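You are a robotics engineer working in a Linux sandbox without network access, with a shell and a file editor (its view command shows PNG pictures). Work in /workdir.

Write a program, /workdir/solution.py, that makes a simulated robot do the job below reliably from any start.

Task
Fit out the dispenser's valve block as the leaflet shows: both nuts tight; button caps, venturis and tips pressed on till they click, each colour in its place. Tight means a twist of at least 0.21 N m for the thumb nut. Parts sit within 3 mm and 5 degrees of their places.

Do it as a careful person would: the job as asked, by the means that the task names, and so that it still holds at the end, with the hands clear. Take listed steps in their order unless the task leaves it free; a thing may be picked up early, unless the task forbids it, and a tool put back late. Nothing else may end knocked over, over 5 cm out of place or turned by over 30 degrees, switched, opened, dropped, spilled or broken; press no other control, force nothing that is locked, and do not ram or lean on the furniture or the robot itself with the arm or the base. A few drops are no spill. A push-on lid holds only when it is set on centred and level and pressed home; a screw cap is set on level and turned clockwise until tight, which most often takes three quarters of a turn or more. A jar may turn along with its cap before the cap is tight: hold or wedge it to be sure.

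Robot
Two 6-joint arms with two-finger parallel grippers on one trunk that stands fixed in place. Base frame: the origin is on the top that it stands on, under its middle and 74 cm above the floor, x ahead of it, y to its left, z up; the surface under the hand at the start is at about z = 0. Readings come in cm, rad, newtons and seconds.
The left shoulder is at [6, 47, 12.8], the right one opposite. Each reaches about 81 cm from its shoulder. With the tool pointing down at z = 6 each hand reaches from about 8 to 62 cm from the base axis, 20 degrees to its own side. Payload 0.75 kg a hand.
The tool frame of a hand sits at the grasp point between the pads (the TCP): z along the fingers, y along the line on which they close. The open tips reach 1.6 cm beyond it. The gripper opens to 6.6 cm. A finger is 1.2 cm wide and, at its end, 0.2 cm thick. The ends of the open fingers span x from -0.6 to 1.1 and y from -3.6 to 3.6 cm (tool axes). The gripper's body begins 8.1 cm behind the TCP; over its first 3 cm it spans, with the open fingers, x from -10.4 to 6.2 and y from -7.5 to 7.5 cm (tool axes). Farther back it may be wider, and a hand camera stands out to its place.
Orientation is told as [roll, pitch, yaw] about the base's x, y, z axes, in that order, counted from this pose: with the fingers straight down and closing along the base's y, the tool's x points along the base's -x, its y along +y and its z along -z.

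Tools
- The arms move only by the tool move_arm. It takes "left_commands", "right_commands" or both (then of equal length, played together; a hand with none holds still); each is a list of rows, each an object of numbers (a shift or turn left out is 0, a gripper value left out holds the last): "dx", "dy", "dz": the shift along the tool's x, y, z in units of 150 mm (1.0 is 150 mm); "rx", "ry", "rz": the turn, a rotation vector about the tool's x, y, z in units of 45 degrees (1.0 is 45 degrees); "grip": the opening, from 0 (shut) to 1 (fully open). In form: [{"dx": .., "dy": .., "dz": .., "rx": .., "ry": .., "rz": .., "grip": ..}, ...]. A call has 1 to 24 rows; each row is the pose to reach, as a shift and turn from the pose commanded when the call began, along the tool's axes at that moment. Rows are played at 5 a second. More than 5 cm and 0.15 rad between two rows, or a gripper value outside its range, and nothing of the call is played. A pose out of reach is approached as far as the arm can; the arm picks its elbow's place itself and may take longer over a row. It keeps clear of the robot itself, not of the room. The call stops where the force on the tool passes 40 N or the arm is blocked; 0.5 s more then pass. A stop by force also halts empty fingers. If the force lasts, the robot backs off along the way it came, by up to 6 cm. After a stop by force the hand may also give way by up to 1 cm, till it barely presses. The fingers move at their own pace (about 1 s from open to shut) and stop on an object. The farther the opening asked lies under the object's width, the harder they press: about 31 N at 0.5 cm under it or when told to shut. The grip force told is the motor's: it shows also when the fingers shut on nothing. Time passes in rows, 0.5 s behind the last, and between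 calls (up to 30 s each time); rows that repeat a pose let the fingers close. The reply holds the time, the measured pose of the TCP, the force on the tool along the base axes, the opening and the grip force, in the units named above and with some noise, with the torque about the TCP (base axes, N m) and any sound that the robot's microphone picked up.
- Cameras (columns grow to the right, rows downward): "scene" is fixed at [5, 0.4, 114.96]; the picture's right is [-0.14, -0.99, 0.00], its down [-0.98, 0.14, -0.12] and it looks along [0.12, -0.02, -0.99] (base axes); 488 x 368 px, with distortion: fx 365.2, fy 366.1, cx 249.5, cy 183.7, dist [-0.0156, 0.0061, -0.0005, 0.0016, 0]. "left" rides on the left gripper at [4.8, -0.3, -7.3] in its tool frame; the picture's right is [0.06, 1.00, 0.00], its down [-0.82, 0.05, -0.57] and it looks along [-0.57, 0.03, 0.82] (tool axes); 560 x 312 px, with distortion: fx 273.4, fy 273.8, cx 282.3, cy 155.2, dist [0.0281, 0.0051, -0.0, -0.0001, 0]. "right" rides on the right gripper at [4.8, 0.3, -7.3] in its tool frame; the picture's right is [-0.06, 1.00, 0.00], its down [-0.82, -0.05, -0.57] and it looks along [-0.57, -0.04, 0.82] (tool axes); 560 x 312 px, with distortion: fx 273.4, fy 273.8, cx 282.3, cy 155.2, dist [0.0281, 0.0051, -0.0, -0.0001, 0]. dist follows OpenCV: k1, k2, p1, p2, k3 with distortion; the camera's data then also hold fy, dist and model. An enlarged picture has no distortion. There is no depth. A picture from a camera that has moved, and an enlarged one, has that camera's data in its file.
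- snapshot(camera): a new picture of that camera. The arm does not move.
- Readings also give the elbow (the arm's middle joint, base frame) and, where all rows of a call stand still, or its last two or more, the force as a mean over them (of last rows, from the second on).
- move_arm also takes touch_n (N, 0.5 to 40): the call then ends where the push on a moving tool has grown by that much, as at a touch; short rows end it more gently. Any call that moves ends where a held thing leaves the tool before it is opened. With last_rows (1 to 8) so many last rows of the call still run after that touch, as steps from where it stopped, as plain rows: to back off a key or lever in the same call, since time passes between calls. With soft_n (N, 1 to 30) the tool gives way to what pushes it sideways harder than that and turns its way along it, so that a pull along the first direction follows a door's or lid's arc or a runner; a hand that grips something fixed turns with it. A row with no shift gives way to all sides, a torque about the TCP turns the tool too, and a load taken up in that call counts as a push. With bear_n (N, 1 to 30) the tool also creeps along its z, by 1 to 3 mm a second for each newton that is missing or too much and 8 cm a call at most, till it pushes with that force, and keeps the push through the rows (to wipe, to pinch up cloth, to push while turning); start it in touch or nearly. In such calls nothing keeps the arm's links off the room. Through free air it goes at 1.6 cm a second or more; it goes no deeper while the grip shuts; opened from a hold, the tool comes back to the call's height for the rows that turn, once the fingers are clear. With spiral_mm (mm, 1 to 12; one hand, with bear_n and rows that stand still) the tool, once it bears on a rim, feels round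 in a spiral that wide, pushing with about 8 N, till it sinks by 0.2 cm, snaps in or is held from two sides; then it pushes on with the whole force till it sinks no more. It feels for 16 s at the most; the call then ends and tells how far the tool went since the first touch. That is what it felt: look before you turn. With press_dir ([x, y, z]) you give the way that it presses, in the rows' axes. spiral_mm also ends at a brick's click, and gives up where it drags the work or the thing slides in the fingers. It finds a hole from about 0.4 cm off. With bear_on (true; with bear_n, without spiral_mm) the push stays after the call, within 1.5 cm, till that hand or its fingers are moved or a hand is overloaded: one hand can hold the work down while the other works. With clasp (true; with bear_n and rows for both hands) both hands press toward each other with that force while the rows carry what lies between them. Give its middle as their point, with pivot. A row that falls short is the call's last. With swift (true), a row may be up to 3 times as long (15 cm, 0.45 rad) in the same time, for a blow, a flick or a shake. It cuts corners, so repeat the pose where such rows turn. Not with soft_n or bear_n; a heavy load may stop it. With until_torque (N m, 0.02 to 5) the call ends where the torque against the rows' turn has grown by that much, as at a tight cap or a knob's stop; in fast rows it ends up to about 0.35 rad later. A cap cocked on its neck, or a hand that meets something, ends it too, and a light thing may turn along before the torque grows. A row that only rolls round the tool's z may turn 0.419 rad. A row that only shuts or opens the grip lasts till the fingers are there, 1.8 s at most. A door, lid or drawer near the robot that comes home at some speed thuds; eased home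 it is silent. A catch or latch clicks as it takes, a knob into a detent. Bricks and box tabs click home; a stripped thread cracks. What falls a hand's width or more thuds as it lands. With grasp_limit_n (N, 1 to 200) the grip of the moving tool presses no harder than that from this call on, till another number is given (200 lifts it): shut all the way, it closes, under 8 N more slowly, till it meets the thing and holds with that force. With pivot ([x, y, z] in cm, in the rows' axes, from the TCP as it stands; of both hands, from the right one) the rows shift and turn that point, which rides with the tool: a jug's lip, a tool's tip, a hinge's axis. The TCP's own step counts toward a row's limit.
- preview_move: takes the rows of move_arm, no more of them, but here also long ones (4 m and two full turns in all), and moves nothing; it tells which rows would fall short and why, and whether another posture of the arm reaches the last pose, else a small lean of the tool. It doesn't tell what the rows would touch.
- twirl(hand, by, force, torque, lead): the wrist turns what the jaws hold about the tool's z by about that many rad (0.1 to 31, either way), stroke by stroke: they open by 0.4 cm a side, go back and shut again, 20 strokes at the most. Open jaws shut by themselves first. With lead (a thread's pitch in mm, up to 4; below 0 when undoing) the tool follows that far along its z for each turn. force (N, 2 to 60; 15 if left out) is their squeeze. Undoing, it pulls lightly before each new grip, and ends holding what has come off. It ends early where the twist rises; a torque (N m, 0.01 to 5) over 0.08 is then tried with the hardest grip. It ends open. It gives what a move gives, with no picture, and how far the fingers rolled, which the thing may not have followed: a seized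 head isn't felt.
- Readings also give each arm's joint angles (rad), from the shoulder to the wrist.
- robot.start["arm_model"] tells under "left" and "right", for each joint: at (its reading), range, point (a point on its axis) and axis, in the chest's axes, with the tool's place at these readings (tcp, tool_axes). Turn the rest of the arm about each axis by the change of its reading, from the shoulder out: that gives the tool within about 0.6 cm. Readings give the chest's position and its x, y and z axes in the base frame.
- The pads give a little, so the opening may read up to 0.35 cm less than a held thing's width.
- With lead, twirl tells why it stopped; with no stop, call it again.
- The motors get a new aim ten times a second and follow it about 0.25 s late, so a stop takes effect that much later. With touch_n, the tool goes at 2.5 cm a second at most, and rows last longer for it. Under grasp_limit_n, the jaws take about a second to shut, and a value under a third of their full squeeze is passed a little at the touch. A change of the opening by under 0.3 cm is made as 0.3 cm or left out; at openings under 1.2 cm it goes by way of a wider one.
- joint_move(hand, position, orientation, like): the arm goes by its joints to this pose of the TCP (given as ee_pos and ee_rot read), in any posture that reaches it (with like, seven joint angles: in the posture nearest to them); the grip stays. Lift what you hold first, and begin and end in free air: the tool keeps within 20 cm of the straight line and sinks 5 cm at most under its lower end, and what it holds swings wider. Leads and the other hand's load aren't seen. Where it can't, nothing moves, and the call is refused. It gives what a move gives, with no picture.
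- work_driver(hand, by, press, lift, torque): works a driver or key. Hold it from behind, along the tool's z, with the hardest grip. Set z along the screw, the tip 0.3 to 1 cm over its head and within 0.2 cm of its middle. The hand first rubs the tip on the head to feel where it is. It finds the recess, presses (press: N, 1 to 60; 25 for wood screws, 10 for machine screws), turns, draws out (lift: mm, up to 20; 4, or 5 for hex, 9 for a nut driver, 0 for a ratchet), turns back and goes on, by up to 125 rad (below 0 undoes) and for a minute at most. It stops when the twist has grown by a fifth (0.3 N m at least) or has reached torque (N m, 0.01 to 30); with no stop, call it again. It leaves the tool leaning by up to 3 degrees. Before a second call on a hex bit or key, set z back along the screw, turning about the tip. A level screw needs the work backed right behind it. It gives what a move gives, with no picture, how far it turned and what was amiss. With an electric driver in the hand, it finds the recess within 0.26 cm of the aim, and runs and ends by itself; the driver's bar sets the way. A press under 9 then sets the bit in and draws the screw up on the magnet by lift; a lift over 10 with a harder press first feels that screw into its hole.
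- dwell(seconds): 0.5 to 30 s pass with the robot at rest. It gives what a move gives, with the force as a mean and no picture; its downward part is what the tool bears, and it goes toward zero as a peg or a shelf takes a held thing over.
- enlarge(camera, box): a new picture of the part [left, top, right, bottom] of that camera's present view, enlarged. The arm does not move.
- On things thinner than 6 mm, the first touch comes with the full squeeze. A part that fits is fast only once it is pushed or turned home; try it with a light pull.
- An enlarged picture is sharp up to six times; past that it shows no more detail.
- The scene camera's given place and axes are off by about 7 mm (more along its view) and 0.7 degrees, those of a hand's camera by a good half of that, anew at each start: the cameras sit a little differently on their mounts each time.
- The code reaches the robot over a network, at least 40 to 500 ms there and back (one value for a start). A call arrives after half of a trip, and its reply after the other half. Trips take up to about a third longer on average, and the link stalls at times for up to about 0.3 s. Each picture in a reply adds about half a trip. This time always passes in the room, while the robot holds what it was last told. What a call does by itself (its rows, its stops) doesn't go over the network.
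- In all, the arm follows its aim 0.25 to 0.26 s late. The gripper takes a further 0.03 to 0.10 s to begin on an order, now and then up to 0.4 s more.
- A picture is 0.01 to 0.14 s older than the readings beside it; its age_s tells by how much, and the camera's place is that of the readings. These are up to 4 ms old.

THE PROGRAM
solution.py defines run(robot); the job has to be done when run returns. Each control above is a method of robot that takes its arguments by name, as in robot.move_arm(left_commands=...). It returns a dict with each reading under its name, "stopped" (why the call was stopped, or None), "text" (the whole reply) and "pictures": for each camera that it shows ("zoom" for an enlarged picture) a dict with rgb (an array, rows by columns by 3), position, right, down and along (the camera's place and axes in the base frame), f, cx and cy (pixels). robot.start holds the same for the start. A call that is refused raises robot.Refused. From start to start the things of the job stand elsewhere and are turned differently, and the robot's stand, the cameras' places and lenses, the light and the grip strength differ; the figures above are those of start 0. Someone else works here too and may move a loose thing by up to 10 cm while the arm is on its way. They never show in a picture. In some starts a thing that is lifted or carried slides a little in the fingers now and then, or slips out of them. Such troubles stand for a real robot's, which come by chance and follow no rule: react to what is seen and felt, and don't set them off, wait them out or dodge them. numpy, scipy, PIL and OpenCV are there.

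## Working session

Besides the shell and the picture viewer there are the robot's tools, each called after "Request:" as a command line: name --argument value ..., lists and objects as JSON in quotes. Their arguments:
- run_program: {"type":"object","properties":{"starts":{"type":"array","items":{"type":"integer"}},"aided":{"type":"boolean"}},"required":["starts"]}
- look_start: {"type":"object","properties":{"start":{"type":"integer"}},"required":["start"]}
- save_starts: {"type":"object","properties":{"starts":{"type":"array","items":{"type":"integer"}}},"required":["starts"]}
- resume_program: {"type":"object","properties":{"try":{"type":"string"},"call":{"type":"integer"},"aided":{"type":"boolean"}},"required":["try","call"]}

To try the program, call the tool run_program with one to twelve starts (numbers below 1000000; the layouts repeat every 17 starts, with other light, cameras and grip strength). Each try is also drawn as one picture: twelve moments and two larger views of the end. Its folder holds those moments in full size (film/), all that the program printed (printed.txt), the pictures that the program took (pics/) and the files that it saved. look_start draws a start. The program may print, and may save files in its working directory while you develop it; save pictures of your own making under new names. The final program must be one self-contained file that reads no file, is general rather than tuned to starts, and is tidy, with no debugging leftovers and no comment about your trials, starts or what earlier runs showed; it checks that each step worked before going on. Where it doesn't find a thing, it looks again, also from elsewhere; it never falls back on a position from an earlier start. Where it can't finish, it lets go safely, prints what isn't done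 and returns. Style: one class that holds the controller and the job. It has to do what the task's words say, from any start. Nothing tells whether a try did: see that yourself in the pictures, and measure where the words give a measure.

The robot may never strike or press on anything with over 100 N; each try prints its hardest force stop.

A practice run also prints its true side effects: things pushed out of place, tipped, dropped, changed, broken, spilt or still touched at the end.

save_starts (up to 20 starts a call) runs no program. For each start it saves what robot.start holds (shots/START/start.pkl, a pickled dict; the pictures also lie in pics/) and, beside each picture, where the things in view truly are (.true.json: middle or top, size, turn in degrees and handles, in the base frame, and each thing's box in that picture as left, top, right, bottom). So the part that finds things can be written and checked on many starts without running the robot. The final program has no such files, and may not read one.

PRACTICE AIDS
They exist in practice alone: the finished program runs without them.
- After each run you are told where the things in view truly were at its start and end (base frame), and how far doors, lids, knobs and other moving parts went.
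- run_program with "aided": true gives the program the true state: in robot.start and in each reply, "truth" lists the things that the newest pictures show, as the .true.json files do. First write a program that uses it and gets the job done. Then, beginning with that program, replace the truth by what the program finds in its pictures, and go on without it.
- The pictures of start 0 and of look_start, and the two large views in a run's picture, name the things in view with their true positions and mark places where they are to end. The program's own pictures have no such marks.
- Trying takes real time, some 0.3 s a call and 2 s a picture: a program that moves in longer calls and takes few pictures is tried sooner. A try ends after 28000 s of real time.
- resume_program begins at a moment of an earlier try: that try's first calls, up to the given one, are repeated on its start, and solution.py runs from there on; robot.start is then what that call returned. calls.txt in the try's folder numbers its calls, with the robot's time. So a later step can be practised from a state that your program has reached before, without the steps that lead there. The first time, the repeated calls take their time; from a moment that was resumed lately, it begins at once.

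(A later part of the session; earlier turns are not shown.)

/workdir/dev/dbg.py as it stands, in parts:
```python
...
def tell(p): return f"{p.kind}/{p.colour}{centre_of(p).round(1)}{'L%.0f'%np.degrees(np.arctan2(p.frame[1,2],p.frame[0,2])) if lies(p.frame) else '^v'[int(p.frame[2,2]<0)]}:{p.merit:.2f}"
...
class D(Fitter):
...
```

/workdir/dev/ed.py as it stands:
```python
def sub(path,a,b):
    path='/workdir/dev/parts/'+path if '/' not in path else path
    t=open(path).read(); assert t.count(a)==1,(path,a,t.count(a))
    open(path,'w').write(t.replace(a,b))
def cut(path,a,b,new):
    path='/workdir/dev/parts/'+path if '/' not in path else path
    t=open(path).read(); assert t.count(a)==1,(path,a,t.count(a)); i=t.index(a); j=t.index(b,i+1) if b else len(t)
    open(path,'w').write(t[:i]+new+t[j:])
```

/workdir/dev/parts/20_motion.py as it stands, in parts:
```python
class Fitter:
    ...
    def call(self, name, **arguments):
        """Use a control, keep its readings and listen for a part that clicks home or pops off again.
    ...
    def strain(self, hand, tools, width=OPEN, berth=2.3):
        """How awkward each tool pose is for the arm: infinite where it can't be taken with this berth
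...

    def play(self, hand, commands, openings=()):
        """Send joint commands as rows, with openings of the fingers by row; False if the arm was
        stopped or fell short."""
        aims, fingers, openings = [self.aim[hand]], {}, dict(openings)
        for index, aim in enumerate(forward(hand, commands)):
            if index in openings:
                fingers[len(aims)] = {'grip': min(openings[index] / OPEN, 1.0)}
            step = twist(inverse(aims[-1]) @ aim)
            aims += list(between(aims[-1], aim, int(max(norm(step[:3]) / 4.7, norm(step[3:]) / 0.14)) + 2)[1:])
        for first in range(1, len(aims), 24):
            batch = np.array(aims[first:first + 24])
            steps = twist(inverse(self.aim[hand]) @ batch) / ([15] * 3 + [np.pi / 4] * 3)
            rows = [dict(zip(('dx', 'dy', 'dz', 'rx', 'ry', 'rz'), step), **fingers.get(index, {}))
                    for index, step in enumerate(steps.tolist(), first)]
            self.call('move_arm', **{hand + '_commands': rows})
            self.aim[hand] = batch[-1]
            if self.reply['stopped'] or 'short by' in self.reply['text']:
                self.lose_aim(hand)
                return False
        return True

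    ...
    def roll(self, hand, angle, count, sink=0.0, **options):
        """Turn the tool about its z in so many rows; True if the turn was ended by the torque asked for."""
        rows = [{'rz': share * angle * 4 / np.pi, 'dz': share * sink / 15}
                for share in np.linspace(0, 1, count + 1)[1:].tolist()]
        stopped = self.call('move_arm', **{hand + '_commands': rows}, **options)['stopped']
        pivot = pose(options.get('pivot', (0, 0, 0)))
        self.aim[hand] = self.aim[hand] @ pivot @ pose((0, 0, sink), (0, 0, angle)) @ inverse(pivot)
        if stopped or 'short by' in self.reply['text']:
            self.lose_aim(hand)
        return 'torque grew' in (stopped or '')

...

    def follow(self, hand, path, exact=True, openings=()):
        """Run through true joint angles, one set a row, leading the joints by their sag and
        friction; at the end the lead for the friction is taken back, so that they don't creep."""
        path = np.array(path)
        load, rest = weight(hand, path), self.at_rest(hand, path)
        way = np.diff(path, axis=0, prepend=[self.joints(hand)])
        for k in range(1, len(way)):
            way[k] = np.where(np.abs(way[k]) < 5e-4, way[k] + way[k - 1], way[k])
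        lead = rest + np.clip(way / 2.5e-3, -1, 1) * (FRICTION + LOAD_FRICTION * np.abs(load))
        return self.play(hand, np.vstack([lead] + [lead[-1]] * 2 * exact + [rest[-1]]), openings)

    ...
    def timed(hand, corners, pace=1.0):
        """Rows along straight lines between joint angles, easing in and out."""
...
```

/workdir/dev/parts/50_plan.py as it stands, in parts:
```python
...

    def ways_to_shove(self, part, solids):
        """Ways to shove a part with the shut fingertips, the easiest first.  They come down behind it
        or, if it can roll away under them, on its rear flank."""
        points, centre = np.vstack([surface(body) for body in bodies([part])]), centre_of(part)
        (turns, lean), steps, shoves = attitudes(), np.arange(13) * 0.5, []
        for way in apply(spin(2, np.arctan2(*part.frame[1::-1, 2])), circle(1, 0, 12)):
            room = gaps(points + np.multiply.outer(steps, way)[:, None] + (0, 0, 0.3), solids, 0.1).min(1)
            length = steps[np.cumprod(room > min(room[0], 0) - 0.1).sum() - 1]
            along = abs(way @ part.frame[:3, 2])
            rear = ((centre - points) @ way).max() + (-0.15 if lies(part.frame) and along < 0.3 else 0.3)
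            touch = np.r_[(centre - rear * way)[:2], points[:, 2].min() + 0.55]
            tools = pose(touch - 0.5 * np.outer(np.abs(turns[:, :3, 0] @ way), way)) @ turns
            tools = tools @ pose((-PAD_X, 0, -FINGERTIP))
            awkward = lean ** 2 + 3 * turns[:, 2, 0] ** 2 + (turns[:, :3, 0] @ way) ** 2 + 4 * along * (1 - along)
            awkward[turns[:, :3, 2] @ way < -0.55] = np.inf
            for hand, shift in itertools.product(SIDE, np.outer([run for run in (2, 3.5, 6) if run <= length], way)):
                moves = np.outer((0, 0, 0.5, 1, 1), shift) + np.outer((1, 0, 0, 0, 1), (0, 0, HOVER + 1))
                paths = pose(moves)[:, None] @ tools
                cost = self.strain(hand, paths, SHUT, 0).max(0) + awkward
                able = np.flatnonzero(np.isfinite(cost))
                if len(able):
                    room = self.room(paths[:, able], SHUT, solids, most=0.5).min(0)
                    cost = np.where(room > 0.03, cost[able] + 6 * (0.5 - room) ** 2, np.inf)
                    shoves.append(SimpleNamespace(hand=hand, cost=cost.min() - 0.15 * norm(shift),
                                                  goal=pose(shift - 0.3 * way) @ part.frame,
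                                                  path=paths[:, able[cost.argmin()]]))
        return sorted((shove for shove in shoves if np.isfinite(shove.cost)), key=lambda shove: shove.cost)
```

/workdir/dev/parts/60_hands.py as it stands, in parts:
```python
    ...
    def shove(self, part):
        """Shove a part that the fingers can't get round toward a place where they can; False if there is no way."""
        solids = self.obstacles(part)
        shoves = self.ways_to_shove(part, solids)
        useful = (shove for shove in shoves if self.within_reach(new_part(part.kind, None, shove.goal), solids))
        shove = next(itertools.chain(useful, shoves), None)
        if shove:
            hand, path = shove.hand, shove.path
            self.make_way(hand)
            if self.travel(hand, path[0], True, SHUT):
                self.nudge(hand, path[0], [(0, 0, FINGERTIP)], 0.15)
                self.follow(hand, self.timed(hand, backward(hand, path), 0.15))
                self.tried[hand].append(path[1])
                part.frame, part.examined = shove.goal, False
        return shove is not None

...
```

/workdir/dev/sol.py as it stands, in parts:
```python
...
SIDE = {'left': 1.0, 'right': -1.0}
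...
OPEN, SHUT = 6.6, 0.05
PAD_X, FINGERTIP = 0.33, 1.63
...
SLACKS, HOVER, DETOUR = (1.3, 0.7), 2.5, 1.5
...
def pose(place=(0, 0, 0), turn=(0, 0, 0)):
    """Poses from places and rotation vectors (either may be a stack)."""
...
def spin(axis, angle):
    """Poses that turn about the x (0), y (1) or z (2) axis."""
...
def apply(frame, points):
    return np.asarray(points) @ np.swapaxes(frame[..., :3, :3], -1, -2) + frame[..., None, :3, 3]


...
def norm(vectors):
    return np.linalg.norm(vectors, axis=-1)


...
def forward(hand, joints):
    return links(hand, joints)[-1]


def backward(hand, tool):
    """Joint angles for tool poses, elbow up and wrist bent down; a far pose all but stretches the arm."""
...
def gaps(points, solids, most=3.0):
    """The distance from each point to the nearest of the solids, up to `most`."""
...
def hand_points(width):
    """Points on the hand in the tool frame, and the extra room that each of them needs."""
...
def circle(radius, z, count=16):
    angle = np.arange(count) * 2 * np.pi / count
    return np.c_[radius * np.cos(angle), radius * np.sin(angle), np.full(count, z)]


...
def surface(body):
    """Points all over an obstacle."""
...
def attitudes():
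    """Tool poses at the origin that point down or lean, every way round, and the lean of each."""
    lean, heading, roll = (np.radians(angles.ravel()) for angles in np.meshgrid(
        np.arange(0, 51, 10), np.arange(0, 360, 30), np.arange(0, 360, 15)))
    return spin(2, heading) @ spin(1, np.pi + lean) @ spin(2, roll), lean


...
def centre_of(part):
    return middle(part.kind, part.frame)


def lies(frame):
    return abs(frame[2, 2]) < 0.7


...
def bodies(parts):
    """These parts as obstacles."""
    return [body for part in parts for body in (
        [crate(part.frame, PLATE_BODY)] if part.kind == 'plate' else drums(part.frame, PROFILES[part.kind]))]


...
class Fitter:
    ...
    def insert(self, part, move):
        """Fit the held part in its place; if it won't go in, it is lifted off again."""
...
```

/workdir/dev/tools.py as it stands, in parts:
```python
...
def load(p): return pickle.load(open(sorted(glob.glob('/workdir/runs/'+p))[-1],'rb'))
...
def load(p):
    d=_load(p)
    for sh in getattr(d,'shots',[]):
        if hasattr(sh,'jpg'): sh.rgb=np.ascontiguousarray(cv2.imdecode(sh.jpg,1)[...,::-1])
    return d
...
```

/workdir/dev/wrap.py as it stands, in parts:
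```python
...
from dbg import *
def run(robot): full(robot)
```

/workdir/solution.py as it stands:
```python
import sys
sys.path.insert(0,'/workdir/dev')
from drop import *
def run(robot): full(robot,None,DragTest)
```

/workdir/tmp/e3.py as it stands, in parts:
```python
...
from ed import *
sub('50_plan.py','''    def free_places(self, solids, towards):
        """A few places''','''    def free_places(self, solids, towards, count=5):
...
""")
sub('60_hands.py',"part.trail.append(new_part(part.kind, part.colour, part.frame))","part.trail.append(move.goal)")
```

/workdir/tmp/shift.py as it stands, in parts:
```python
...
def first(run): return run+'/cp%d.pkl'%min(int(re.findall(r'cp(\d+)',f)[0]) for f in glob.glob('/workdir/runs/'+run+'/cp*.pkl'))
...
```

```bash
cd /workdir && grep -n -E "RESULT|TEXT|SHOVE" runs/044_start1/log.txt | cut -c1-260 | head -80
```

```text
14:[127 258] NOTE SHOVE strainer/pale[49.4 41.2  1.4]^:0.92 True [ 3.1  -0.81  0.  ]
18:[130 261] RESULT strainer up tilt 0 edge 0.0 want 3.2 got 3.8 0.4 up True
23:[136 281] TEXT move_arm stopped in row 8 (left hand): the force on the tool passed its limit at 58 N (the readings are from after the stop); the commanded pose is now the measured one stopped in row 8 (left hand): the force on the tool passed its limit at 5
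24:[136 281] NOTE SHOVE strainer/pale[22.4 35.2  1.4]^:0.91 True [ 2.18 -2.34  0.  ]
30:[141 286] RESULT strainer up tilt 10 edge 0.0 want 3.2 got 0.5 -0.0 up False
36:[149 312] NOTE SHOVE tip/pink[ 32.  -45.    0.8]L103:0.90 True [ 0.73 -3.11  0.  ]
41:[152 315] RESULT tip L0 tilt 10 edge 0.0 want 3.2 got 3.4 0.2 L True
46:[160 339] NOTE SHOVE tip/purple[ 52.  -24.8   0.8]L-79:0.90 True [ 3.03 -1.02  0.  ]
50:[163 342] RESULT tip L60 tilt 0 edge 0.1 want 3.2 got 3.6 0.8 L True
54:[171 370] NOTE SHOVE cap/red[ 27.8 -41.3   0.9]^:0.87 True [-0.84 -3.09  0.  ]
58:[174 373] RESULT cap up tilt 0 edge 0.0 want 3.2 got 3.7 -0.0 up True
62:[181 398] NOTE SHOVE cap/blue[ 47.1 -37.9   0.9]^:0.86 True [ 3.18 -0.38  0.  ]
66:[184 401] RESULT cap up tilt 0 edge 0.1 want 3.2 got 3.4 0.4 up True
71:[191 425] NOTE SHOVE cap/yellow[ 43.  -16.5   0.9]^:0.86 True [-4.48  3.52  0.  ]
77:[194 429] RESULT cap up tilt 0 edge 0.1 want 5.7 got 5.7 -0.5 up True
81:[200 451] NOTE SHOVE tip/teal[ 35.1 -46.2   0.8]L-6:0.85 True [0.61 5.67 0.  ]
85:[203 454] RESULT tip L90 tilt 0 edge 0.2 want 5.7 got 6.7 0.1 L True
90:[211 480] NOTE SHOVE nut/black[ 50.3 -12.4   0.8]^:0.84 True [-2.89 -1.38  0.  ]
94:[214 483] RESULT nut up tilt 20 edge 0.1 want 3.2 got 3.3 -0.0 up True
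99:[221 508] NOTE SHOVE strainer/pale[44.7 46.   1.4]^:0.84 True [ 3.97 -4.09  0.  ]
104:[224 511] RESULT strainer up tilt 10 edge 0.5 want 5.7 got 5.4 1.4 up False
108:[231 534] NOTE SHOVE strainer/pale[34.7 24.2  1.3]^:0.84 True [ 3.14 -0.63  0.  ]
112:[234 537] RESULT strainer up tilt 0 edge 0.1 want 3.2 got 3.8 -0.2 up True
116:[240 560] NOTE SHOVE venturi/black[49.1 51.   1.1]L-95:0.83 True [0.54 5.67 0.  ]
120:[243 563] RESULT venturi L1 tilt 0 edge 0.1 want 5.7 got 6.0 0.3 L True
125:[253 596] NOTE SHOVE nut/black[39.1 -9.2  0.8]^:0.83 True [0.52 3.16 0.  ]
129:[256 599] RESULT nut up tilt 20 edge 0.2 want 3.2 got 3.5 -0.3 up True
133:[264 632] NOTE SHOVE venturi/black[48.  29.1  1.1]L139:0.82 True [-1.86  5.39  0.  ]
137:[267 635] RESULT venturi L30 tilt 0 edge 0.1 want 5.7 got 4.6 0.1 L False
141:[272 650] TEXT move_arm None left hand out of reach, approached as far as the arm can: row 12 (row 12: the arm would meet the robot's body; short by 0.1 cm and 0.052 rad)
143:[272 650] NOTE SHOVE venturi/black[20.8 48.8  1.1]L10:0.82 True [0. 0. 0.]
147:[277 656] RESULT venturi L60 tilt 30 edge 0.4 want 5.7 got 0.0 -0.0 L True
151:[284 678] NOTE SHOVE tip/orange[ 21.9 -33.6   0.8]L-60:0.81 True [-4.92  2.88  0.  ]
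155:[287 681] RESULT tip L30 tilt 0 edge 0.0 want 5.7 got 5.7 -0.2 L True
161:[295 706] NOTE SHOVE venturi/black[24.3 27.9  1.1]L133:0.76 True [-3.06  0.94  0.  ]
165:[298 709] RESULT venturi L30 tilt 0 edge 0.0 want 3.2 got 2.2 -0.6 L False
```

```bash
cd /workdir && sed -n 15,32p runs/044_start1/log.txt | cut -c1-500; cat > tmp/f58.py <<'E'
import sys,pickle
sys.path.insert(0,'dev')
from dbg import *
d=pickle.load(open('runs/044_start1/D.pkl','rb'))
for e in d.log:
    if 130<=e['call']<=138:
        r=e['reply']; print(e['call'],e['name'],e['tag'],r['left_ee_pos'],r['left_ee_rot'],r['left_contact_force'],r['left_width'])
        if 'commands' in e and e['call']==136:
            T=forward('left',e['commands']+d.offset['left']); print(T[:,:3,3]); print(T[0])
            print('now',forward('left',e['q']+d.offset['left']))
print(d.block, d.boards)
for p in d.parts: print(tell(p),p.state)
E
python tmp/f58.py; ls runs/044_start1 runs/044_start1/film
```

```text
[127 258] EXAMINE strainer/pale[52.5 40.4  1.4]^:0.92
[130 261] revise - [] + []
[130 261]  identify True strainer/pale[53.2 40.7  1.4]^:0.92 [-0.08 -0.08  0.  ] [0.96, 0.4, 0.3]
[130 261] RESULT strainer up tilt 0 edge 0.0 want 3.2 got 3.8 0.4 up True
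[130 261] EXAMINE strainer/pale[22.4 35.3  1.4]^:0.91
[133 265] revise - [] + []
[133 265]  identify True strainer/pale[22.4 35.2  1.4]^:0.91 [ 0.01 -0.05  0.  ] [0.97, 0.4]
[133 265]  identify True venturi/black[24.4 28.   1.1]L133:0.76 [-0.04 -0.    0.  ] [0.93, 0.6, 0.5]
[136 281] TEXT move_arm stopped in row 8 (left hand): the force on the tool passed its limit at 58 N (the readings are from after the stop); the commanded pose is now the measured one stopped in row 8 (left hand): the force on the tool passed its limit at 58 N (the readings are from after the stop); the commanded pose is now the measured one
[136 281] NOTE SHOVE strainer/pale[22.4 35.2  1.4]^:0.91 True [ 2.18 -2.34  0.  ]
[136 281] EXAMINE strainer/pale[24.6 32.9  1.4]^:0.91
[141 286] revise - ['strainer/pale[24.6 32.9  1.4]^:0.91'] + ['strainer/pale[22.8 34.8  1.4]^:0.85']
[141 286]  identify False strainer/pale[24.6 32.9  1.4]^:0.91 [0. 0. 0.] [0.54, 0.4, 0.3]
[141 286]  identify True venturi/black[24.2 27.9  1.1]L132:0.76 [-0.14 -0.12  0.  ] [0.91, 0.7, 0.6]
[141 286]  identify True strainer/pale[22.8 34.8  1.3]^:0.85 [-0.01 -0.   -0.  ] [0.95, 0.9, 0.5]
[141 286] RESULT strainer up tilt 10 edge 0.0 want 3.2 got 0.5 -0.0 up False
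[141 286] EXAMINE tip/pink[ 31.9 -45.    0.8]L105:0.90
[145 294] revise - [] + []
131 move_arm examine strainer [22.77, 33.92, 5.75] [-0.257, 0.403, -2.04] [1.5, -1.3, -1.2] 6.59
134 move_arm shove [21.85, 35.5, 7.13] [0.147, 0.098, 0.67] [3.2, -1.4, -0.1] 0.0
135 move_arm shove [21.92, 35.63, 5.72] [0.138, 0.08, 0.904] [-0.2, 0.1, 0.0] 0.0
136 move_arm shove [22.03, 35.66, 3.67] [0.132, 0.082, 0.895] [-0.6, 1.4, 1.3] 0.0
[[21.95 36.29  5.43]
 [21.97 36.28  4.93]
 [21.98 36.27  4.43]
 [21.99 36.27  3.93]
 [21.98 36.27  3.43]
 [21.96 36.29  2.92]
 [21.94 36.3   2.42]
 [22.44 35.91  2.36]
 [22.71 35.59  2.38]
 [23.05 35.22  2.38]
 [23.38 34.84  2.37]
 [23.71 34.49  2.39]
 [24.05 34.12  2.39]
 [24.39 33.75  2.39]
 [24.57 33.56  2.64]
 [24.69 33.48  3.44]
 [24.7  33.48  3.94]
 [24.7  33.48  4.45]
 [24.69 33.49  4.95]
 [24.67 33.51  5.45]
 [24.64 33.53  5.95]
 [24.63 33.55  6.21]
 [24.63 33.55  6.21]
 [24.63 33.55  6.21]
 [24.51 33.69  5.95]]
[[-0.71 -0.69 -0.15 21.95]
 [-0.71  0.7   0.08 36.29]
 [ 0.05  0.16 -0.99  5.43]
 [ 0.    0.    0.    1.  ]]
now [[-0.71 -0.69 -0.15 22.04]
 [-0.7   0.71  0.08 36.45]
 [ 0.05  0.16 -0.99  3.56]
 [ 0.    0.    0.    1.  ]]
137 move_arm examine strainer [21.76, 35.58, 7.03] [0.143, 0.089, 0.888] [1.7, 0.1, -2.2] 0.0
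138 joint_move examine strainer [21.76, 35.65, 7.09] [0.145, 0.091, 0.887] [1.0, -0.3, -2.5] 0.0
[[ 1.   -0.    0.   30.42]
 [ 0.    1.    0.    3.82]
 [ 0.    0.    1.    3.86]
 [ 0.    0.    0.    1.  ]] [array([[ 1.  , -0.  ,  0.  , 36.03],
       [ 0.  ,  1.  ,  0.  , 36.27],
       [-0.  , -0.  ,  1.  , -0.17],
       [ 0.  ,  0.  ,  0.  ,  1.  ]]), array([[  1.  ,  -0.  ,  -0.  ,  36.15],
       [  0.  ,   1.  ,   0.  , -28.71],
       [  0.  ,  -0.  ,   1.  ,  -0.15],
       [  0.  ,   0.  ,   0.  ,   1.  ]])]
plate/slate[42.8  4.1  1.7]^:1.00 loose
strainer/pale[53.2 40.7  1.4]^:0.92 loose
strainer/pale[24.6 32.9  1.4]^:0.91 gone
tip/pink[ 32.9 -48.3   0.8]L109:0.90 loose
tip/purple[ 55.6 -25.2   0.8]L-71:0.90 loose
cap/red[ 26.8 -44.8   0.9]^:0.87 loose
cap/blue[ 50.5 -38.    0.9]^:0.86 loose
cap/yellow[ 38.8 -12.6   0.9]^:0.86 loose
tip/teal[ 35.7 -39.5   0.8]L-1:0.85 loose
nut/black[ 47.4 -13.8   0.8]^:0.84 loose
strainer/pale[49.3 42.8  1.4]^:0.84 gone
strainer/pale[38.4 23.2  1.3]^:0.84 loose
venturi/black[49.4 57.   1.1]L-101:0.83 loose
nut/black[40.  -5.8  0.8]^:0.83 loose
venturi/black[46.3 33.8  1.1]L139:0.82 gone
venturi/black[20.8 48.8  1.1]L10:0.82 loose
tip/orange[ 17.1 -30.6   0.8]L-58:0.81 loose
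venturi/black[21.9 28.9  1.1]L133:0.76 gone
cap/green[ 43.3 -26.6   2.7]^:0.69 loose
strainer/pale[22.8 34.9  1.3]^:0.85 loose
strainer/pale[ 35.9 -16.8   1.2]L-90:0.60 gone
strainer/pale[49.4 43.1  1.3]^:0.89 loose
venturi/black[46.4 33.5  1.1]L159:0.75 loose
venturi/black[22.4 29.1  1.1]L109:0.75 loose
cap/green[ 43.2 -26.6   2.7]^:0.78 gone
runs/044_start1:
D.pkl
calls.txt
cp120.pkl
film
film.png
log.txt
pics
printed.txt
solution.py

runs/044_start1/film:
00_0s.png
01_23s.png
02_60s.png
03_84s.png
04_112s.png
05_142s.png
06_206s.png
07_265s.png
08_358s.png
09_450s.png
10_622s.png
11_718s.png
```

```bash
cd /workdir && cat tmp/mc3.py && cat dev/ed.py && (time python tmp/mc3.py 1) 2>&1 | tail -40
```

```text
import sys; sys.path.insert(0,'/workdir/tmp')
from mc2 import *
import mc,os
def cases(seed,runs):
    f=f'/workdir/tmp/none{seed}.pkl'
    if not os.path.exists(f):
        rng=np.random.default_rng(seed); out=[]
        for run in runs:
            for kind in ('strainer','nut','cap','venturi','tip'):
                if run=='block': s,S=mc.samples(kind,25); S=[('on',F,parts) for parts,F in S]
                else: s,S=samples(run,kind,50,rng); S=[(h,F,list(s.parts)) for h,F in S]
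                for hit,F,parts in S:
                    p=new_part(kind,COLOURS[kind][-1],F); s.parts=parts+[p]
                    if s.on_bench(centre_of(p)) and not s.within_reach(p,s.obstacles(p)): out.append((run,hit,copy.deepcopy(s.state())))
        pickle.dump(out,open(f,'wb'))
    return pickle.load(open(f,'rb'))
if __name__=='__main__':
  for run,hit,st in cases(int(sys.argv[1]),sys.argv[2:]):
    s=D(SimpleNamespace(start={}),st); p=s.parts[-1]; solids=s.obstacles(p); t=time.process_time(); W=s.ways_to_shove(p,solids); t1=time.process_time()-t; best=None
    for k,w in enumerate(W):
        if s.within_reach(new_part(p.kind,p.colour,w.goal),solids): best=w; break
    print(run[-3:],hit,tell(p).split(':')[0],len(W),*((k,best.hand,round(best.cost,1),(best.goal-p.frame)[:2,3].round(1),'tilt',tilt(best.path[0])) if best else ['NONE']),f'{t1:.0f}s {time.process_time()-t:.0f}s',flush=True)
def sub(path,a,b):
    path='/workdir/dev/parts/'+path if '/' not in path else path
    t=open(path).read(); assert t.count(a)==1,(path,a,t.count(a))
    open(path,'w').write(t.replace(a,b))
def cut(path,a,b,new):
    path='/workdir/dev/parts/'+path if '/' not in path else path
    t=open(path).read(); assert t.count(a)==1,(path,a,t.count(a)); i=t.index(a); j=t.index(b,i+1) if b else len(t)
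    open(path,'w').write(t[:i]+new+t[j:])
t93 block strainer/pale[11.6  7.9  1.2]L101 0 NONE 2s 2s
t93 block strainer/pale[27.4  6.9  1.2]L82 6 0 left -0.1 [0.8 5.6] tilt 10 5s 5s
t93 rests strainer/pale[29.3  6.6  1.2]L-20 12 0 left -0.4 [1.9 5.4] tilt 30 5s 5s
t93 block nut/black[ 24.9 -24.2   1.4]L-31 11 0 right -0.4 [ 4.9 -3. ] tilt 30 8s 8s
t93 free cap/yellow[ 0.5 -8.2  0.9]^ 0 NONE 1s 1s
t93 block cap/yellow[ 22.9 -24.2   0.9]^ 3 0 right 0.4 [5.7 0. ] tilt 30 7s 7s
t93 board venturi/black[18.  30.3  1.1]L-74 4 0 left 1.4 [-1.3 -5.5] tilt 10 3s 3s
t93 free venturi/black[11.3  8.2  1.1]L-83 1 NONE 3s 3s
t93 free venturi/black[-3.4 22.8  1.1]L-98 12 NONE 1s 1s
t93 block venturi/black[15.2 11.4  1.1]L-178 3 0 left 0.2 [-0.2  5.7] tilt 30 3s 3s
t93 free venturi/black[9.7 1.2 1.1]L45 0 NONE 1s 1s
t93 block venturi/black[11.6 11.1  1.1]L-171 11 0 left 0.1 [-3.2 -0.5] tilt 20 2s 2s
t93 block tip/pink[ 12.1 -16.2   0.8]L91 0 NONE 6s 6s
t93 block tip/pink[11.8 -9.3  0.8]L-80 0 NONE 5s 5s
t93 free tip/pink[  7.5 -10.3   0.8]L-105 0 NONE 3s 3s
t93 block tip/pink[ 16.8 -24.4   0.8]L-34 2 0 right 0.4 [-1.  -1.4] tilt 20 5s 5s
t93 easel tip/pink[ 44.3 -27.7   0.8]L122 18 0 right -0.4 [ 3.  -4.8] tilt 20 10s 10s
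t93 free tip/pink[  8.  -17.6   0.8]L41 20 1 right 0.7 [-1.1  1.3] tilt 20 3s 3s
t93 board tip/pink[ 27.8 -29.    0.8]L165 6 0 right 0.5 [1.5 5.5] tilt 20 6s 6s
t93 block tip/pink[11.2 -4.3  0.8]L17 0 NONE 4s 4s
t93 free tip/pink[ 10.7 -14.6   0.8]L140 0 NONE 3s 3s
t93 block tip/pink[ 21.8 -25.    0.8]L-97 4 0 right 0.7 [ 5.7 -0.7] tilt 30 5s 5s
t93 board tip/pink[ 35.3 -39.5   0.8]L-126 9 0 right -0.7 [ 4.6 -3.4] tilt 20 4s 4s
t93 free tip/pink[ 10.9 -10.3   0.8]L3 0 NONE 4s 4s
t93 trunk tip/pink[6.2 1.2 0.8]L-76 0 NONE 1s 1s
t93 block tip/pink[ 16.7 -24.9   0.8]L-32 9 0 right -0.0 [-1.7 -2.7] tilt 10 5s 5s
t93 board tip/pink[ 23.3 -28.7   0.8]L-20 4 0 right 0.6 [5.6 1. ] tilt 0 4s 4s
t95 free strainer/pale[69.7 19.1  1.2]L71 3 NONE 0s 0s
t95 rests strainer/pale[48.  -1.7  1.2]L-79 0 NONE 1s 1s
t95 block strainer/pale[21.   8.6  1.2]L99 6 0 left 0.2 [-0.9  5.6] tilt 10 5s 5s
t95 block nut/black[ 31.9 -24.1   0.8]^ 0 NONE 6s 6s
t95 board venturi/black[41.9 15.   1.1]L163 9 0 left -0.4 [-5.6 -1.3] tilt 10 5s 5s
t95 block tip/pink[ 21.5 -19.9   0.8]L110 3 0 right 1.1 [-1.  -5.6] tilt 20 8s 8s
t95 block tip/pink[ 37.3 -20.3   0.8]L-129 9 0 right -0.6 [ 4.5 -3.6] tilt 30 12s 12s
t95 block tip/pink[ 36.8 -10.9   0.8]L-78 9 0 right 0.1 [ 1.2 -5.6] tilt 20 16s 16s
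t95 block tip/pink[ 31.3 -25.    0.8]L75 7 0 right -0.5 [-1.5 -5.5] tilt 30 10s 10s

real	2m12.214s
user	3m1.119s
sys	0m3.354s
```

```bash
cd /workdir && cp -r dev/parts tmp/parts_bak_044 && python - <<'E'
import sys; sys.path.insert(0,'dev')
from ed import *
cut('50_plan.py','\n\n    def ways_to_shove',None,'''
    def ways_to_shove(self, part, solids):
        """Ways to shove a part with the shut fingers, which come down behind it; the easiest first."""
        points, centre = np.vstack([surface(body) for body in bodies([part])]), centre_of(part)
        (turns, lean), steps, shoves = attitudes(), np.arange(13) * 0.5, []
        turns = turns @ pose((-PAD_X, 0, -FINGERTIP))
        fingers, level = apply(turns, hand_points(SHUT)[0]), points[:, 2].min() + 0.55
        beside = level + fingers[..., 2] < (centre[2] + 1 if lies(part.frame) else points[:, 2].max() + 0.6)
        for way in apply(spin(2, np.arctan2(*part.frame[1::-1, 2])), circle(1, 0, 12)):
            room = gaps(points + np.multiply.outer(steps, way)[:, None] + (0, 0, 0.3), solids, 0.1).min(1)
            length = steps[np.cumprod(room > min(room[0], 0) - 0.1).sum() - 1]
            rear = ((centre - points) @ way).max() + np.where(beside, fingers @ way, 0).max(1) + 0.15
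            tools, along = pose(np.r_[centre[:2], level] - np.outer(rear, way)) @ turns, abs(way @ part.frame[:3, 2])
            awkward = lean ** 2 + 3 * turns[:, 2, 0] ** 2 + (turns[:, :3, 0] @ way) ** 2 + 4 * along * (1 - along)
            awkward[turns[:, :3, 2] @ way < -0.4] = np.inf
            for hand, shift in itertools.product(SIDE, np.outer([run for run in (2, 3.5, 6) if run <= length], way)):
                moves = np.outer((0, 0, 0.5, 1, 1), shift) + np.outer((1, 0, 0, 0, 1), (0, 0, HOVER + 1))
                paths = pose(moves)[:, None] @ tools
                cost = self.strain(hand, paths, SHUT, 0.5).max(0) + awkward
                able = np.flatnonzero(np.isfinite(cost))
                if len(able):
                    room = self.room(paths[:, able], SHUT, solids, most=0.5).min(0)
                    cost = np.where(room > 0.05, cost[able] + 6 * (0.5 - room) ** 2, np.inf)
                    shoves.append(SimpleNamespace(hand=hand, cost=cost.min() - 0.15 * norm(shift),
                                                  goal=pose(shift - 0.3 * way) @ part.frame,
                                                  path=paths[:, able[cost.argmin()]]))
        return sorted((shove for shove in shoves if np.isfinite(shove.cost)), key=lambda shove: shove.cost)
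''')
sub('60_hands.py','''                self.follow(hand, self.timed(hand, backward(hand, path), 0.15))
                self.tried[hand].append(path[1])
                part.frame, part.examined = shove.goal, False
''','''                if self.follow(hand, self.timed(hand, backward(hand, path), 0.08), touch_n=15):
                    part.frame = shove.goal
                self.tried[hand].append(path[1])
                part.examined = False
''')
sub('20_motion.py','def play(self, hand, commands, openings=()):','def play(self, hand, commands, openings=(), **options):')
sub('20_motion.py',"self.call('move_arm', **{hand + '_commands': rows})\n","self.call('move_arm', **{hand + '_commands': rows}, **options)\n")
sub('20_motion.py','def follow(self, hand, path, exact=True, openings=()):','def follow(self, hand, path, exact=True, openings=(), **options):')
sub('20_motion.py','+ [rest[-1]]), openings)','+ [rest[-1]]), openings, **options)')
E
python dev/build.py && (python tmp/mc3.py 1 > tmp/o1.txt &  python tmp/mc3.py 2 > tmp/o2.txt; wait); cat tmp/o1.txt; grep -c NONE tmp/o1.txt tmp/o2.txt; wc -l tmp/o2.txt
```

```text
t93 free strainer/pale[9.9 6.8 1.2]L31 1 NONE 2s 2s
t93 free strainer/pale[6.9 5.1 1.2]L-36 2 NONE 1s 1s
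t93 free strainer/pale[11.3  4.5  1.2]L178 0 NONE 2s 2s
t93 free strainer/pale[8.9 6.1 1.2]L-22 2 NONE 1s 2s
t93 block strainer/pale[11.6  8.9  1.2]L-91 0 NONE 2s 2s
t93 block strainer/pale[11.6  7.9  1.2]L101 0 NONE 2s 2s
t93 block strainer/pale[27.4  6.9  1.2]L82 6 0 left 0.1 [0.8 5.6] tilt 10 4s 4s
t93 rests strainer/pale[29.3  6.6  1.2]L-20 2 0 left 1.4 [4.3 3.7] tilt 10 5s 5s
t93 block nut/black[ 24.9 -24.2   1.4]L-31 7 0 right -0.1 [ 5.7 -0.1] tilt 20 7s 7s
t93 free cap/yellow[ 0.5 -8.2  0.9]^ 0 NONE 1s 1s
t93 block cap/yellow[ 22.9 -24.2   0.9]^ 0 NONE 6s 6s
t93 board venturi/black[18.  30.3  1.1]L-74 3 0 left 3.1 [-1.3 -5.5] tilt 10 3s 3s
t93 free venturi/black[11.3  8.2  1.1]L-83 1 NONE 3s 3s
t93 free venturi/black[-3.4 22.8  1.1]L-98 10 NONE 1s 2s
t93 block venturi/black[15.2 11.4  1.1]L-178 0 NONE 4s 4s
t93 free venturi/black[9.7 1.2 1.1]L45 0 NONE 1s 1s
t93 block venturi/black[11.6 11.1  1.1]L-171 3 0 left 0.0 [-3.2 -0.5] tilt 20 2s 2s
t93 block tip/pink[ 12.1 -16.2   0.8]L91 0 NONE 5s 5s
t93 block tip/pink[11.8 -9.3  0.8]L-80 0 NONE 4s 4s
t93 free tip/pink[  7.5 -10.3   0.8]L-105 0 NONE 3s 3s
t93 block tip/pink[ 16.8 -24.4   0.8]L-34 0 NONE 5s 5s
t93 easel tip/pink[ 44.3 -27.7   0.8]L122 15 0 right -0.4 [ 3.  -4.8] tilt 20 8s 8s
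t93 free tip/pink[  8.  -17.6   0.8]L41 16 0 right 0.4 [-1.1  1.3] tilt 20 3s 3s
t93 board tip/pink[ 27.8 -29.    0.8]L165 3 0 right 1.6 [-3.1  0.9] tilt 20 5s 5s
t93 block tip/pink[11.2 -4.3  0.8]L17 0 NONE 4s 4s
t93 free tip/pink[ 10.7 -14.6   0.8]L140 0 NONE 3s 3s
t93 block tip/pink[ 21.8 -25.    0.8]L-97 0 NONE 5s 5s
t93 board tip/pink[ 35.3 -39.5   0.8]L-126 6 0 right -0.3 [0.6 5.7] tilt 10 3s 3s
t93 free tip/pink[ 10.9 -10.3   0.8]L3 0 NONE 4s 4s
t93 trunk tip/pink[6.2 1.2 0.8]L-76 0 NONE 1s 1s
t93 block tip/pink[ 16.7 -24.9   0.8]L-32 1 NONE 6s 6s
t93 board tip/pink[ 23.3 -28.7   0.8]L-20 4 0 right 0.7 [5.6 1. ] tilt 0 4s 4s
t95 free strainer/pale[69.7 19.1  1.2]L71 3 NONE 0s 0s
t95 rests strainer/pale[48.  -1.7  1.2]L-79 0 NONE 1s 1s
t95 block strainer/pale[21.   8.6  1.2]L99 4 0 left 0.3 [-2.1 -5.3] tilt 20 5s 5s
t95 block nut/black[ 31.9 -24.1   0.8]^ 2 0 right 2.3 [3.2 0. ] tilt 50 5s 5s
t95 board venturi/black[41.9 15.   1.1]L163 5 0 left -0.4 [-5.6 -1.3] tilt 0 5s 5s
t95 block tip/pink[ 21.5 -19.9   0.8]L110 3 0 right 1.9 [-0.5 -3.2] tilt 20 9s 9s
t95 block tip/pink[ 37.3 -20.3   0.8]L-129 7 0 right -0.1 [0.9 5.6] tilt 20 12s 12s
t95 block tip/pink[ 36.8 -10.9   0.8]L-78 3 0 right 0.3 [ 1.2 -5.6] tilt 20 15s 15s
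t95 block tip/pink[ 31.3 -25.    0.8]L75 1 0 right 2.9 [3.1 0.8] tilt 30 9s 9s
tmp/o1.txt:24
tmp/o2.txt:34
69 tmp/o2.txt
```

Request:
run_program --starts '[1,4]' --aided true

```text
start 1: the program ran to its end; ended at 779 s after 307 calls; force stops 0; side effects: none; picture: runs/045_start1/film.png
truly, at the start (base frame, cm): inlet strainer middle [35.1, 23.9, 1.4], turned -174.0 degrees; inlet strainer middle [49.8, 41.0, 1.4], turned -21.0 degrees; inlet strainer middle [22.8, 34.9, 1.4], turned 24.0 degrees; inlet strainer middle [45.1, 45.8, 1.4], turned 54.0 degrees; retaining plate middle [43.3, 3.9, 1.8], turned -85.0 degrees; venturi middle [24.7, 27.6, 1.2], turned -47.0 degrees; metering tip middle [22.2, -33.9, 0.8], turned -151.0 degrees; button cap middle [47.4, -38.3, 0.9], turned -60.0 degrees; venturi middle [21.2, 48.5, 1.2], turned 100.0 degrees; metering tip middle [52.3, -25.2, 0.8], turned 11.0 degrees; button cap middle [43.6, -26.9, 2.7], turned -105.0 degrees; venturi middle [49.5, 50.8, 1.2], turned 84.0 degrees; metering tip middle [35.4, -46.5, 0.8], turned -96.0 degrees; button cap middle [28.1, -41.5, 0.9], turned -107.0 degrees; venturi middle [48.4, 28.9, 1.2], turned -41.0 degrees; metering tip middle [32.2, -45.3, 0.7], turned 13.0 degrees
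truly, at the end (base frame, cm): inlet strainer middle [40.3, 22.8, 1.4], turned -176.0 degrees; inlet strainer middle [51.9, 38.9, 1.4], turned -26.0 degrees; inlet strainer middle [45.3, 40.3, 1.4], turned 50.0 degrees; retaining plate middle [43.3, 3.9, 1.8], turned -85.0 degrees; venturi middle [21.0, 32.0, 1.1], turned 39.0 degrees; button cap middle [50.2, -39.0, 0.9], turned -60.0 degrees; venturi middle [22.0, 52.4, 1.1], turned 86.0 degrees; metering tip middle [52.1, -22.2, 0.7], turned 8.0 degrees; venturi middle [51.2, 49.9, 1.1], turned -15.0 degrees; metering tip middle [29.9, -45.7, 0.7], turned -95.0 degrees; button cap middle [31.1, -41.3, 0.9], turned -104.0 degrees; venturi middle [50.6, 24.7, 1.2], turned -92.0 degrees; metering tip middle [28.2, -48.5, 0.7], turned -150.0 degrees; button cap middle [48.0, -19.3, 0.9], turned 116.0 degrees; thumb nut middle [50.2, -15.5, 0.8], turned -113.0 degrees; thumb nut middle [38.8, -6.7, 0.8], turned 112.0 degrees

start 4: the program ran to its end; ended at 789 s after 295 calls; force stops 0; side effects: none; picture: runs/045_start4/film.png
truly, at the start (base frame, cm): inlet strainer middle [46.6, 30.6, 1.4], turned 136.0 degrees; inlet strainer middle [22.8, 20.6, 1.4], turned 104.0 degrees; inlet strainer middle [48.3, 16.9, 1.4], turned 81.0 degrees; inlet strainer middle [22.9, 28.4, 1.4], turned 3.0 degrees; retaining plate middle [45.4, -11.2, 1.8], turned -91.0 degrees; venturi middle [35.4, 42.4, 1.2], turned -39.0 degrees; metering tip middle [38.4, -23.6, 0.8], turned 104.0 degrees; button cap middle [49.6, -22.7, 0.9], turned 13.0 degrees; venturi middle [18.0, 14.8, 1.2], turned 78.0 degrees; metering tip middle [21.5, -36.3, 0.8], turned 158.0 degrees; button cap middle [27.7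, -52.7, 0.9], turned -170.0 degrees; metering tip middle [46.7, -34.0, 0.8], turned 80.0 degrees; button cap middle [29.8, -35.1, 2.7], turned 0.0 degrees; venturi middle [27.0, 24.2, 1.2], turned 85.0 degrees; metering tip middle [36.5, -54.1, 0.7], turned -7.0 degrees; button cap middle [46.7, -51.6, 0.9], turned 128.0 degrees
truly, at the end (base frame, cm): inlet strainer middle [49.3, 32.3, 1.4], turned 129.0 degrees; inlet strainer middle [17.8, 23.2, 1.4], turned 97.0 degrees; inlet strainer middle [52.4, 20.8, 1.4], turned 81.0 degrees; retaining plate middle [45.4, -11.2, 1.8], turned -91.0 degrees; venturi middle [37.4, 44.4, 1.1], turned 45.0 degrees; metering tip middle [40.7, -25.6, 0.7], turned -48.0 degrees; button cap middle [49.8, -25.7, 0.9], turned 17.0 degrees; venturi middle [19.5, 19.9, 1.2], turned 79.0 degrees; metering tip middle [20.9, -30.7, 0.7], turned -171.0 degrees; button cap middle [25.1, -51.2, 0.9], turned -173.0 degrees; venturi middle [12.4, 35.3, 1.1], turned 74.0 degrees; metering tip middle [49.9, -30.5, 0.7], turned 41.0 degrees; button cap middle [31.5, -40.1, 2.7], turned 4.0 degrees; venturi middle [27.0, 24.2, 1.2], turned 85.0 degrees; metering tip middle [36.3, -57.1, 0.7], turned -6.0 degrees; button cap middle [49.4, -56.2, 0.9], turned 131.0 degrees
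```

```bash
cd /workdir && for r in runs/045_start1 runs/045_start4; do grep -E "RESULT|TEXT|Trace|False \[" $r/log.txt | cut -c1-200; echo; done; cp dev/wrap.py solution.py; cat dev/wrap.py; sed -i "s#full(robot)#full(robot,'/workdir/runs/042_start92/cp279.pkl')#" solution.py; cat solution.py
```

```text
[133 269] RESULT strainer up tilt 0 edge 0.1 want 3.2 got 3.0 -0.3 up True
[146 310] RESULT tip L0 tilt 0 edge 0.2 want 3.2 got 2.9 -0.3 L True
[157 343] RESULT tip L60 tilt 0 edge 0.0 want 5.7 got 5.1 -0.4 L False
[167 369] RESULT strainer up tilt 0 edge 0.1 want 3.2 got 3.0 -0.3 up True
[177 396] RESULT cap up tilt 0 edge 0.1 want 3.2 got 2.9 -0.0 up True
[188 428] RESULT cap up tilt 0 edge 0.0 want 3.2 got 2.8 0.0 up True
[198 460] RESULT cap up tilt 0 edge 0.0 want 5.7 got 5.4 0.3 up True
[207 486] RESULT nut up tilt 0 edge 0.0 want 3.2 got 2.9 -0.3 up True
[218 520] RESULT tip L0 tilt 0 edge 0.2 want 5.7 got 5.6 -0.1 L True
[230 557] RESULT strainer up tilt 0 edge 0.1 want 5.7 got 5.3 -0.4 up True
[240 584] RESULT strainer up tilt 0 edge 0.1 want 5.7 got 5.5 -0.3 up True
[249 610] RESULT venturi L60 tilt 0 edge 0.1 want 3.2 got 1.8 0.2 L True
[260 644] RESULT nut up tilt 20 edge 0.6 want 3.2 got -11.2 -5.2 up False
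[274 689] RESULT venturi L30 tilt 0 edge 0.1 want 5.7 got 4.6 0.7 L False
[285 720] RESULT tip L0 tilt 10 edge 0.0 want 3.2 got 3.1 0.2 L True
[297 748] RESULT venturi L60 tilt 20 edge 0.1 want 5.7 got 3.8 0.5 L True
[307 779] RESULT venturi L0 tilt 0 edge 0.0 want 5.7 got 5.7 -0.3 L True

[120 257] RESULT cap up tilt 0 edge 0.0 want 3.2 got 3.0 -0.3 up True
[131 294] RESULT cap up tilt 10 edge 0.0 want 3.2 got 2.9 0.2 up True
[142 327] RESULT cap up tilt 0 edge 0.0 want 5.7 got 5.3 0.6 up True
[153 362] RESULT strainer up tilt 0 edge 0.1 want 5.7 got 5.6 -0.2 up True
[165 398] RESULT tip L0 tilt 10 edge 0.0 want 5.7 got 5.5 0.4 L True
[176 434] RESULT cap up tilt 0 edge 0.1 want 5.7 got 5.4 0.3 up True
[189 475] RESULT strainer up tilt 10 edge 0.1 want 5.7 got 5.5 0.7 up True
[202 509] RESULT venturi L90 tilt 0 edge 0.1 want 3.2 got 2.7 -0.3 L True
[212 540] RESULT strainer up tilt 10 edge 0.1 want 3.2 got 3.2 -0.1 up True
[224 575] RESULT tip L0 tilt 10 edge 0.1 want 3.2 got 3.0 0.1 L True
[234 609] RESULT tip L90 tilt 10 edge 0.0 want 3.2 got 3.0 0.1 L True
[244 639] RESULT nut up tilt 10 edge 0.2 want 5.7 got 5.4 0.8 up True
[256 675] RESULT tip L60 tilt 0 edge 0.0 want 5.7 got 4.8 -1.1 L False
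[268 707] RESULT venturi L30 tilt 20 edge 0.1 want 5.7 got 4.0 -1.6 L False
[284 755] RESULT venturi L60 tilt 30 edge 0.4 want 5.7 got 5.0 1.8 L False
[295 789] RESULT nut up tilt 0 edge 0.1 want 3.2 got 3.0 0.2 up True

import sys
sys.path.insert(0,'/workdir/dev')
from dbg import *
def run(robot): full(robot)
import sys
sys.path.insert(0,'/workdir/dev')
from dbg import *
def run(robot): full(robot,'/workdir/runs/042_start92/cp279.pkl')
```

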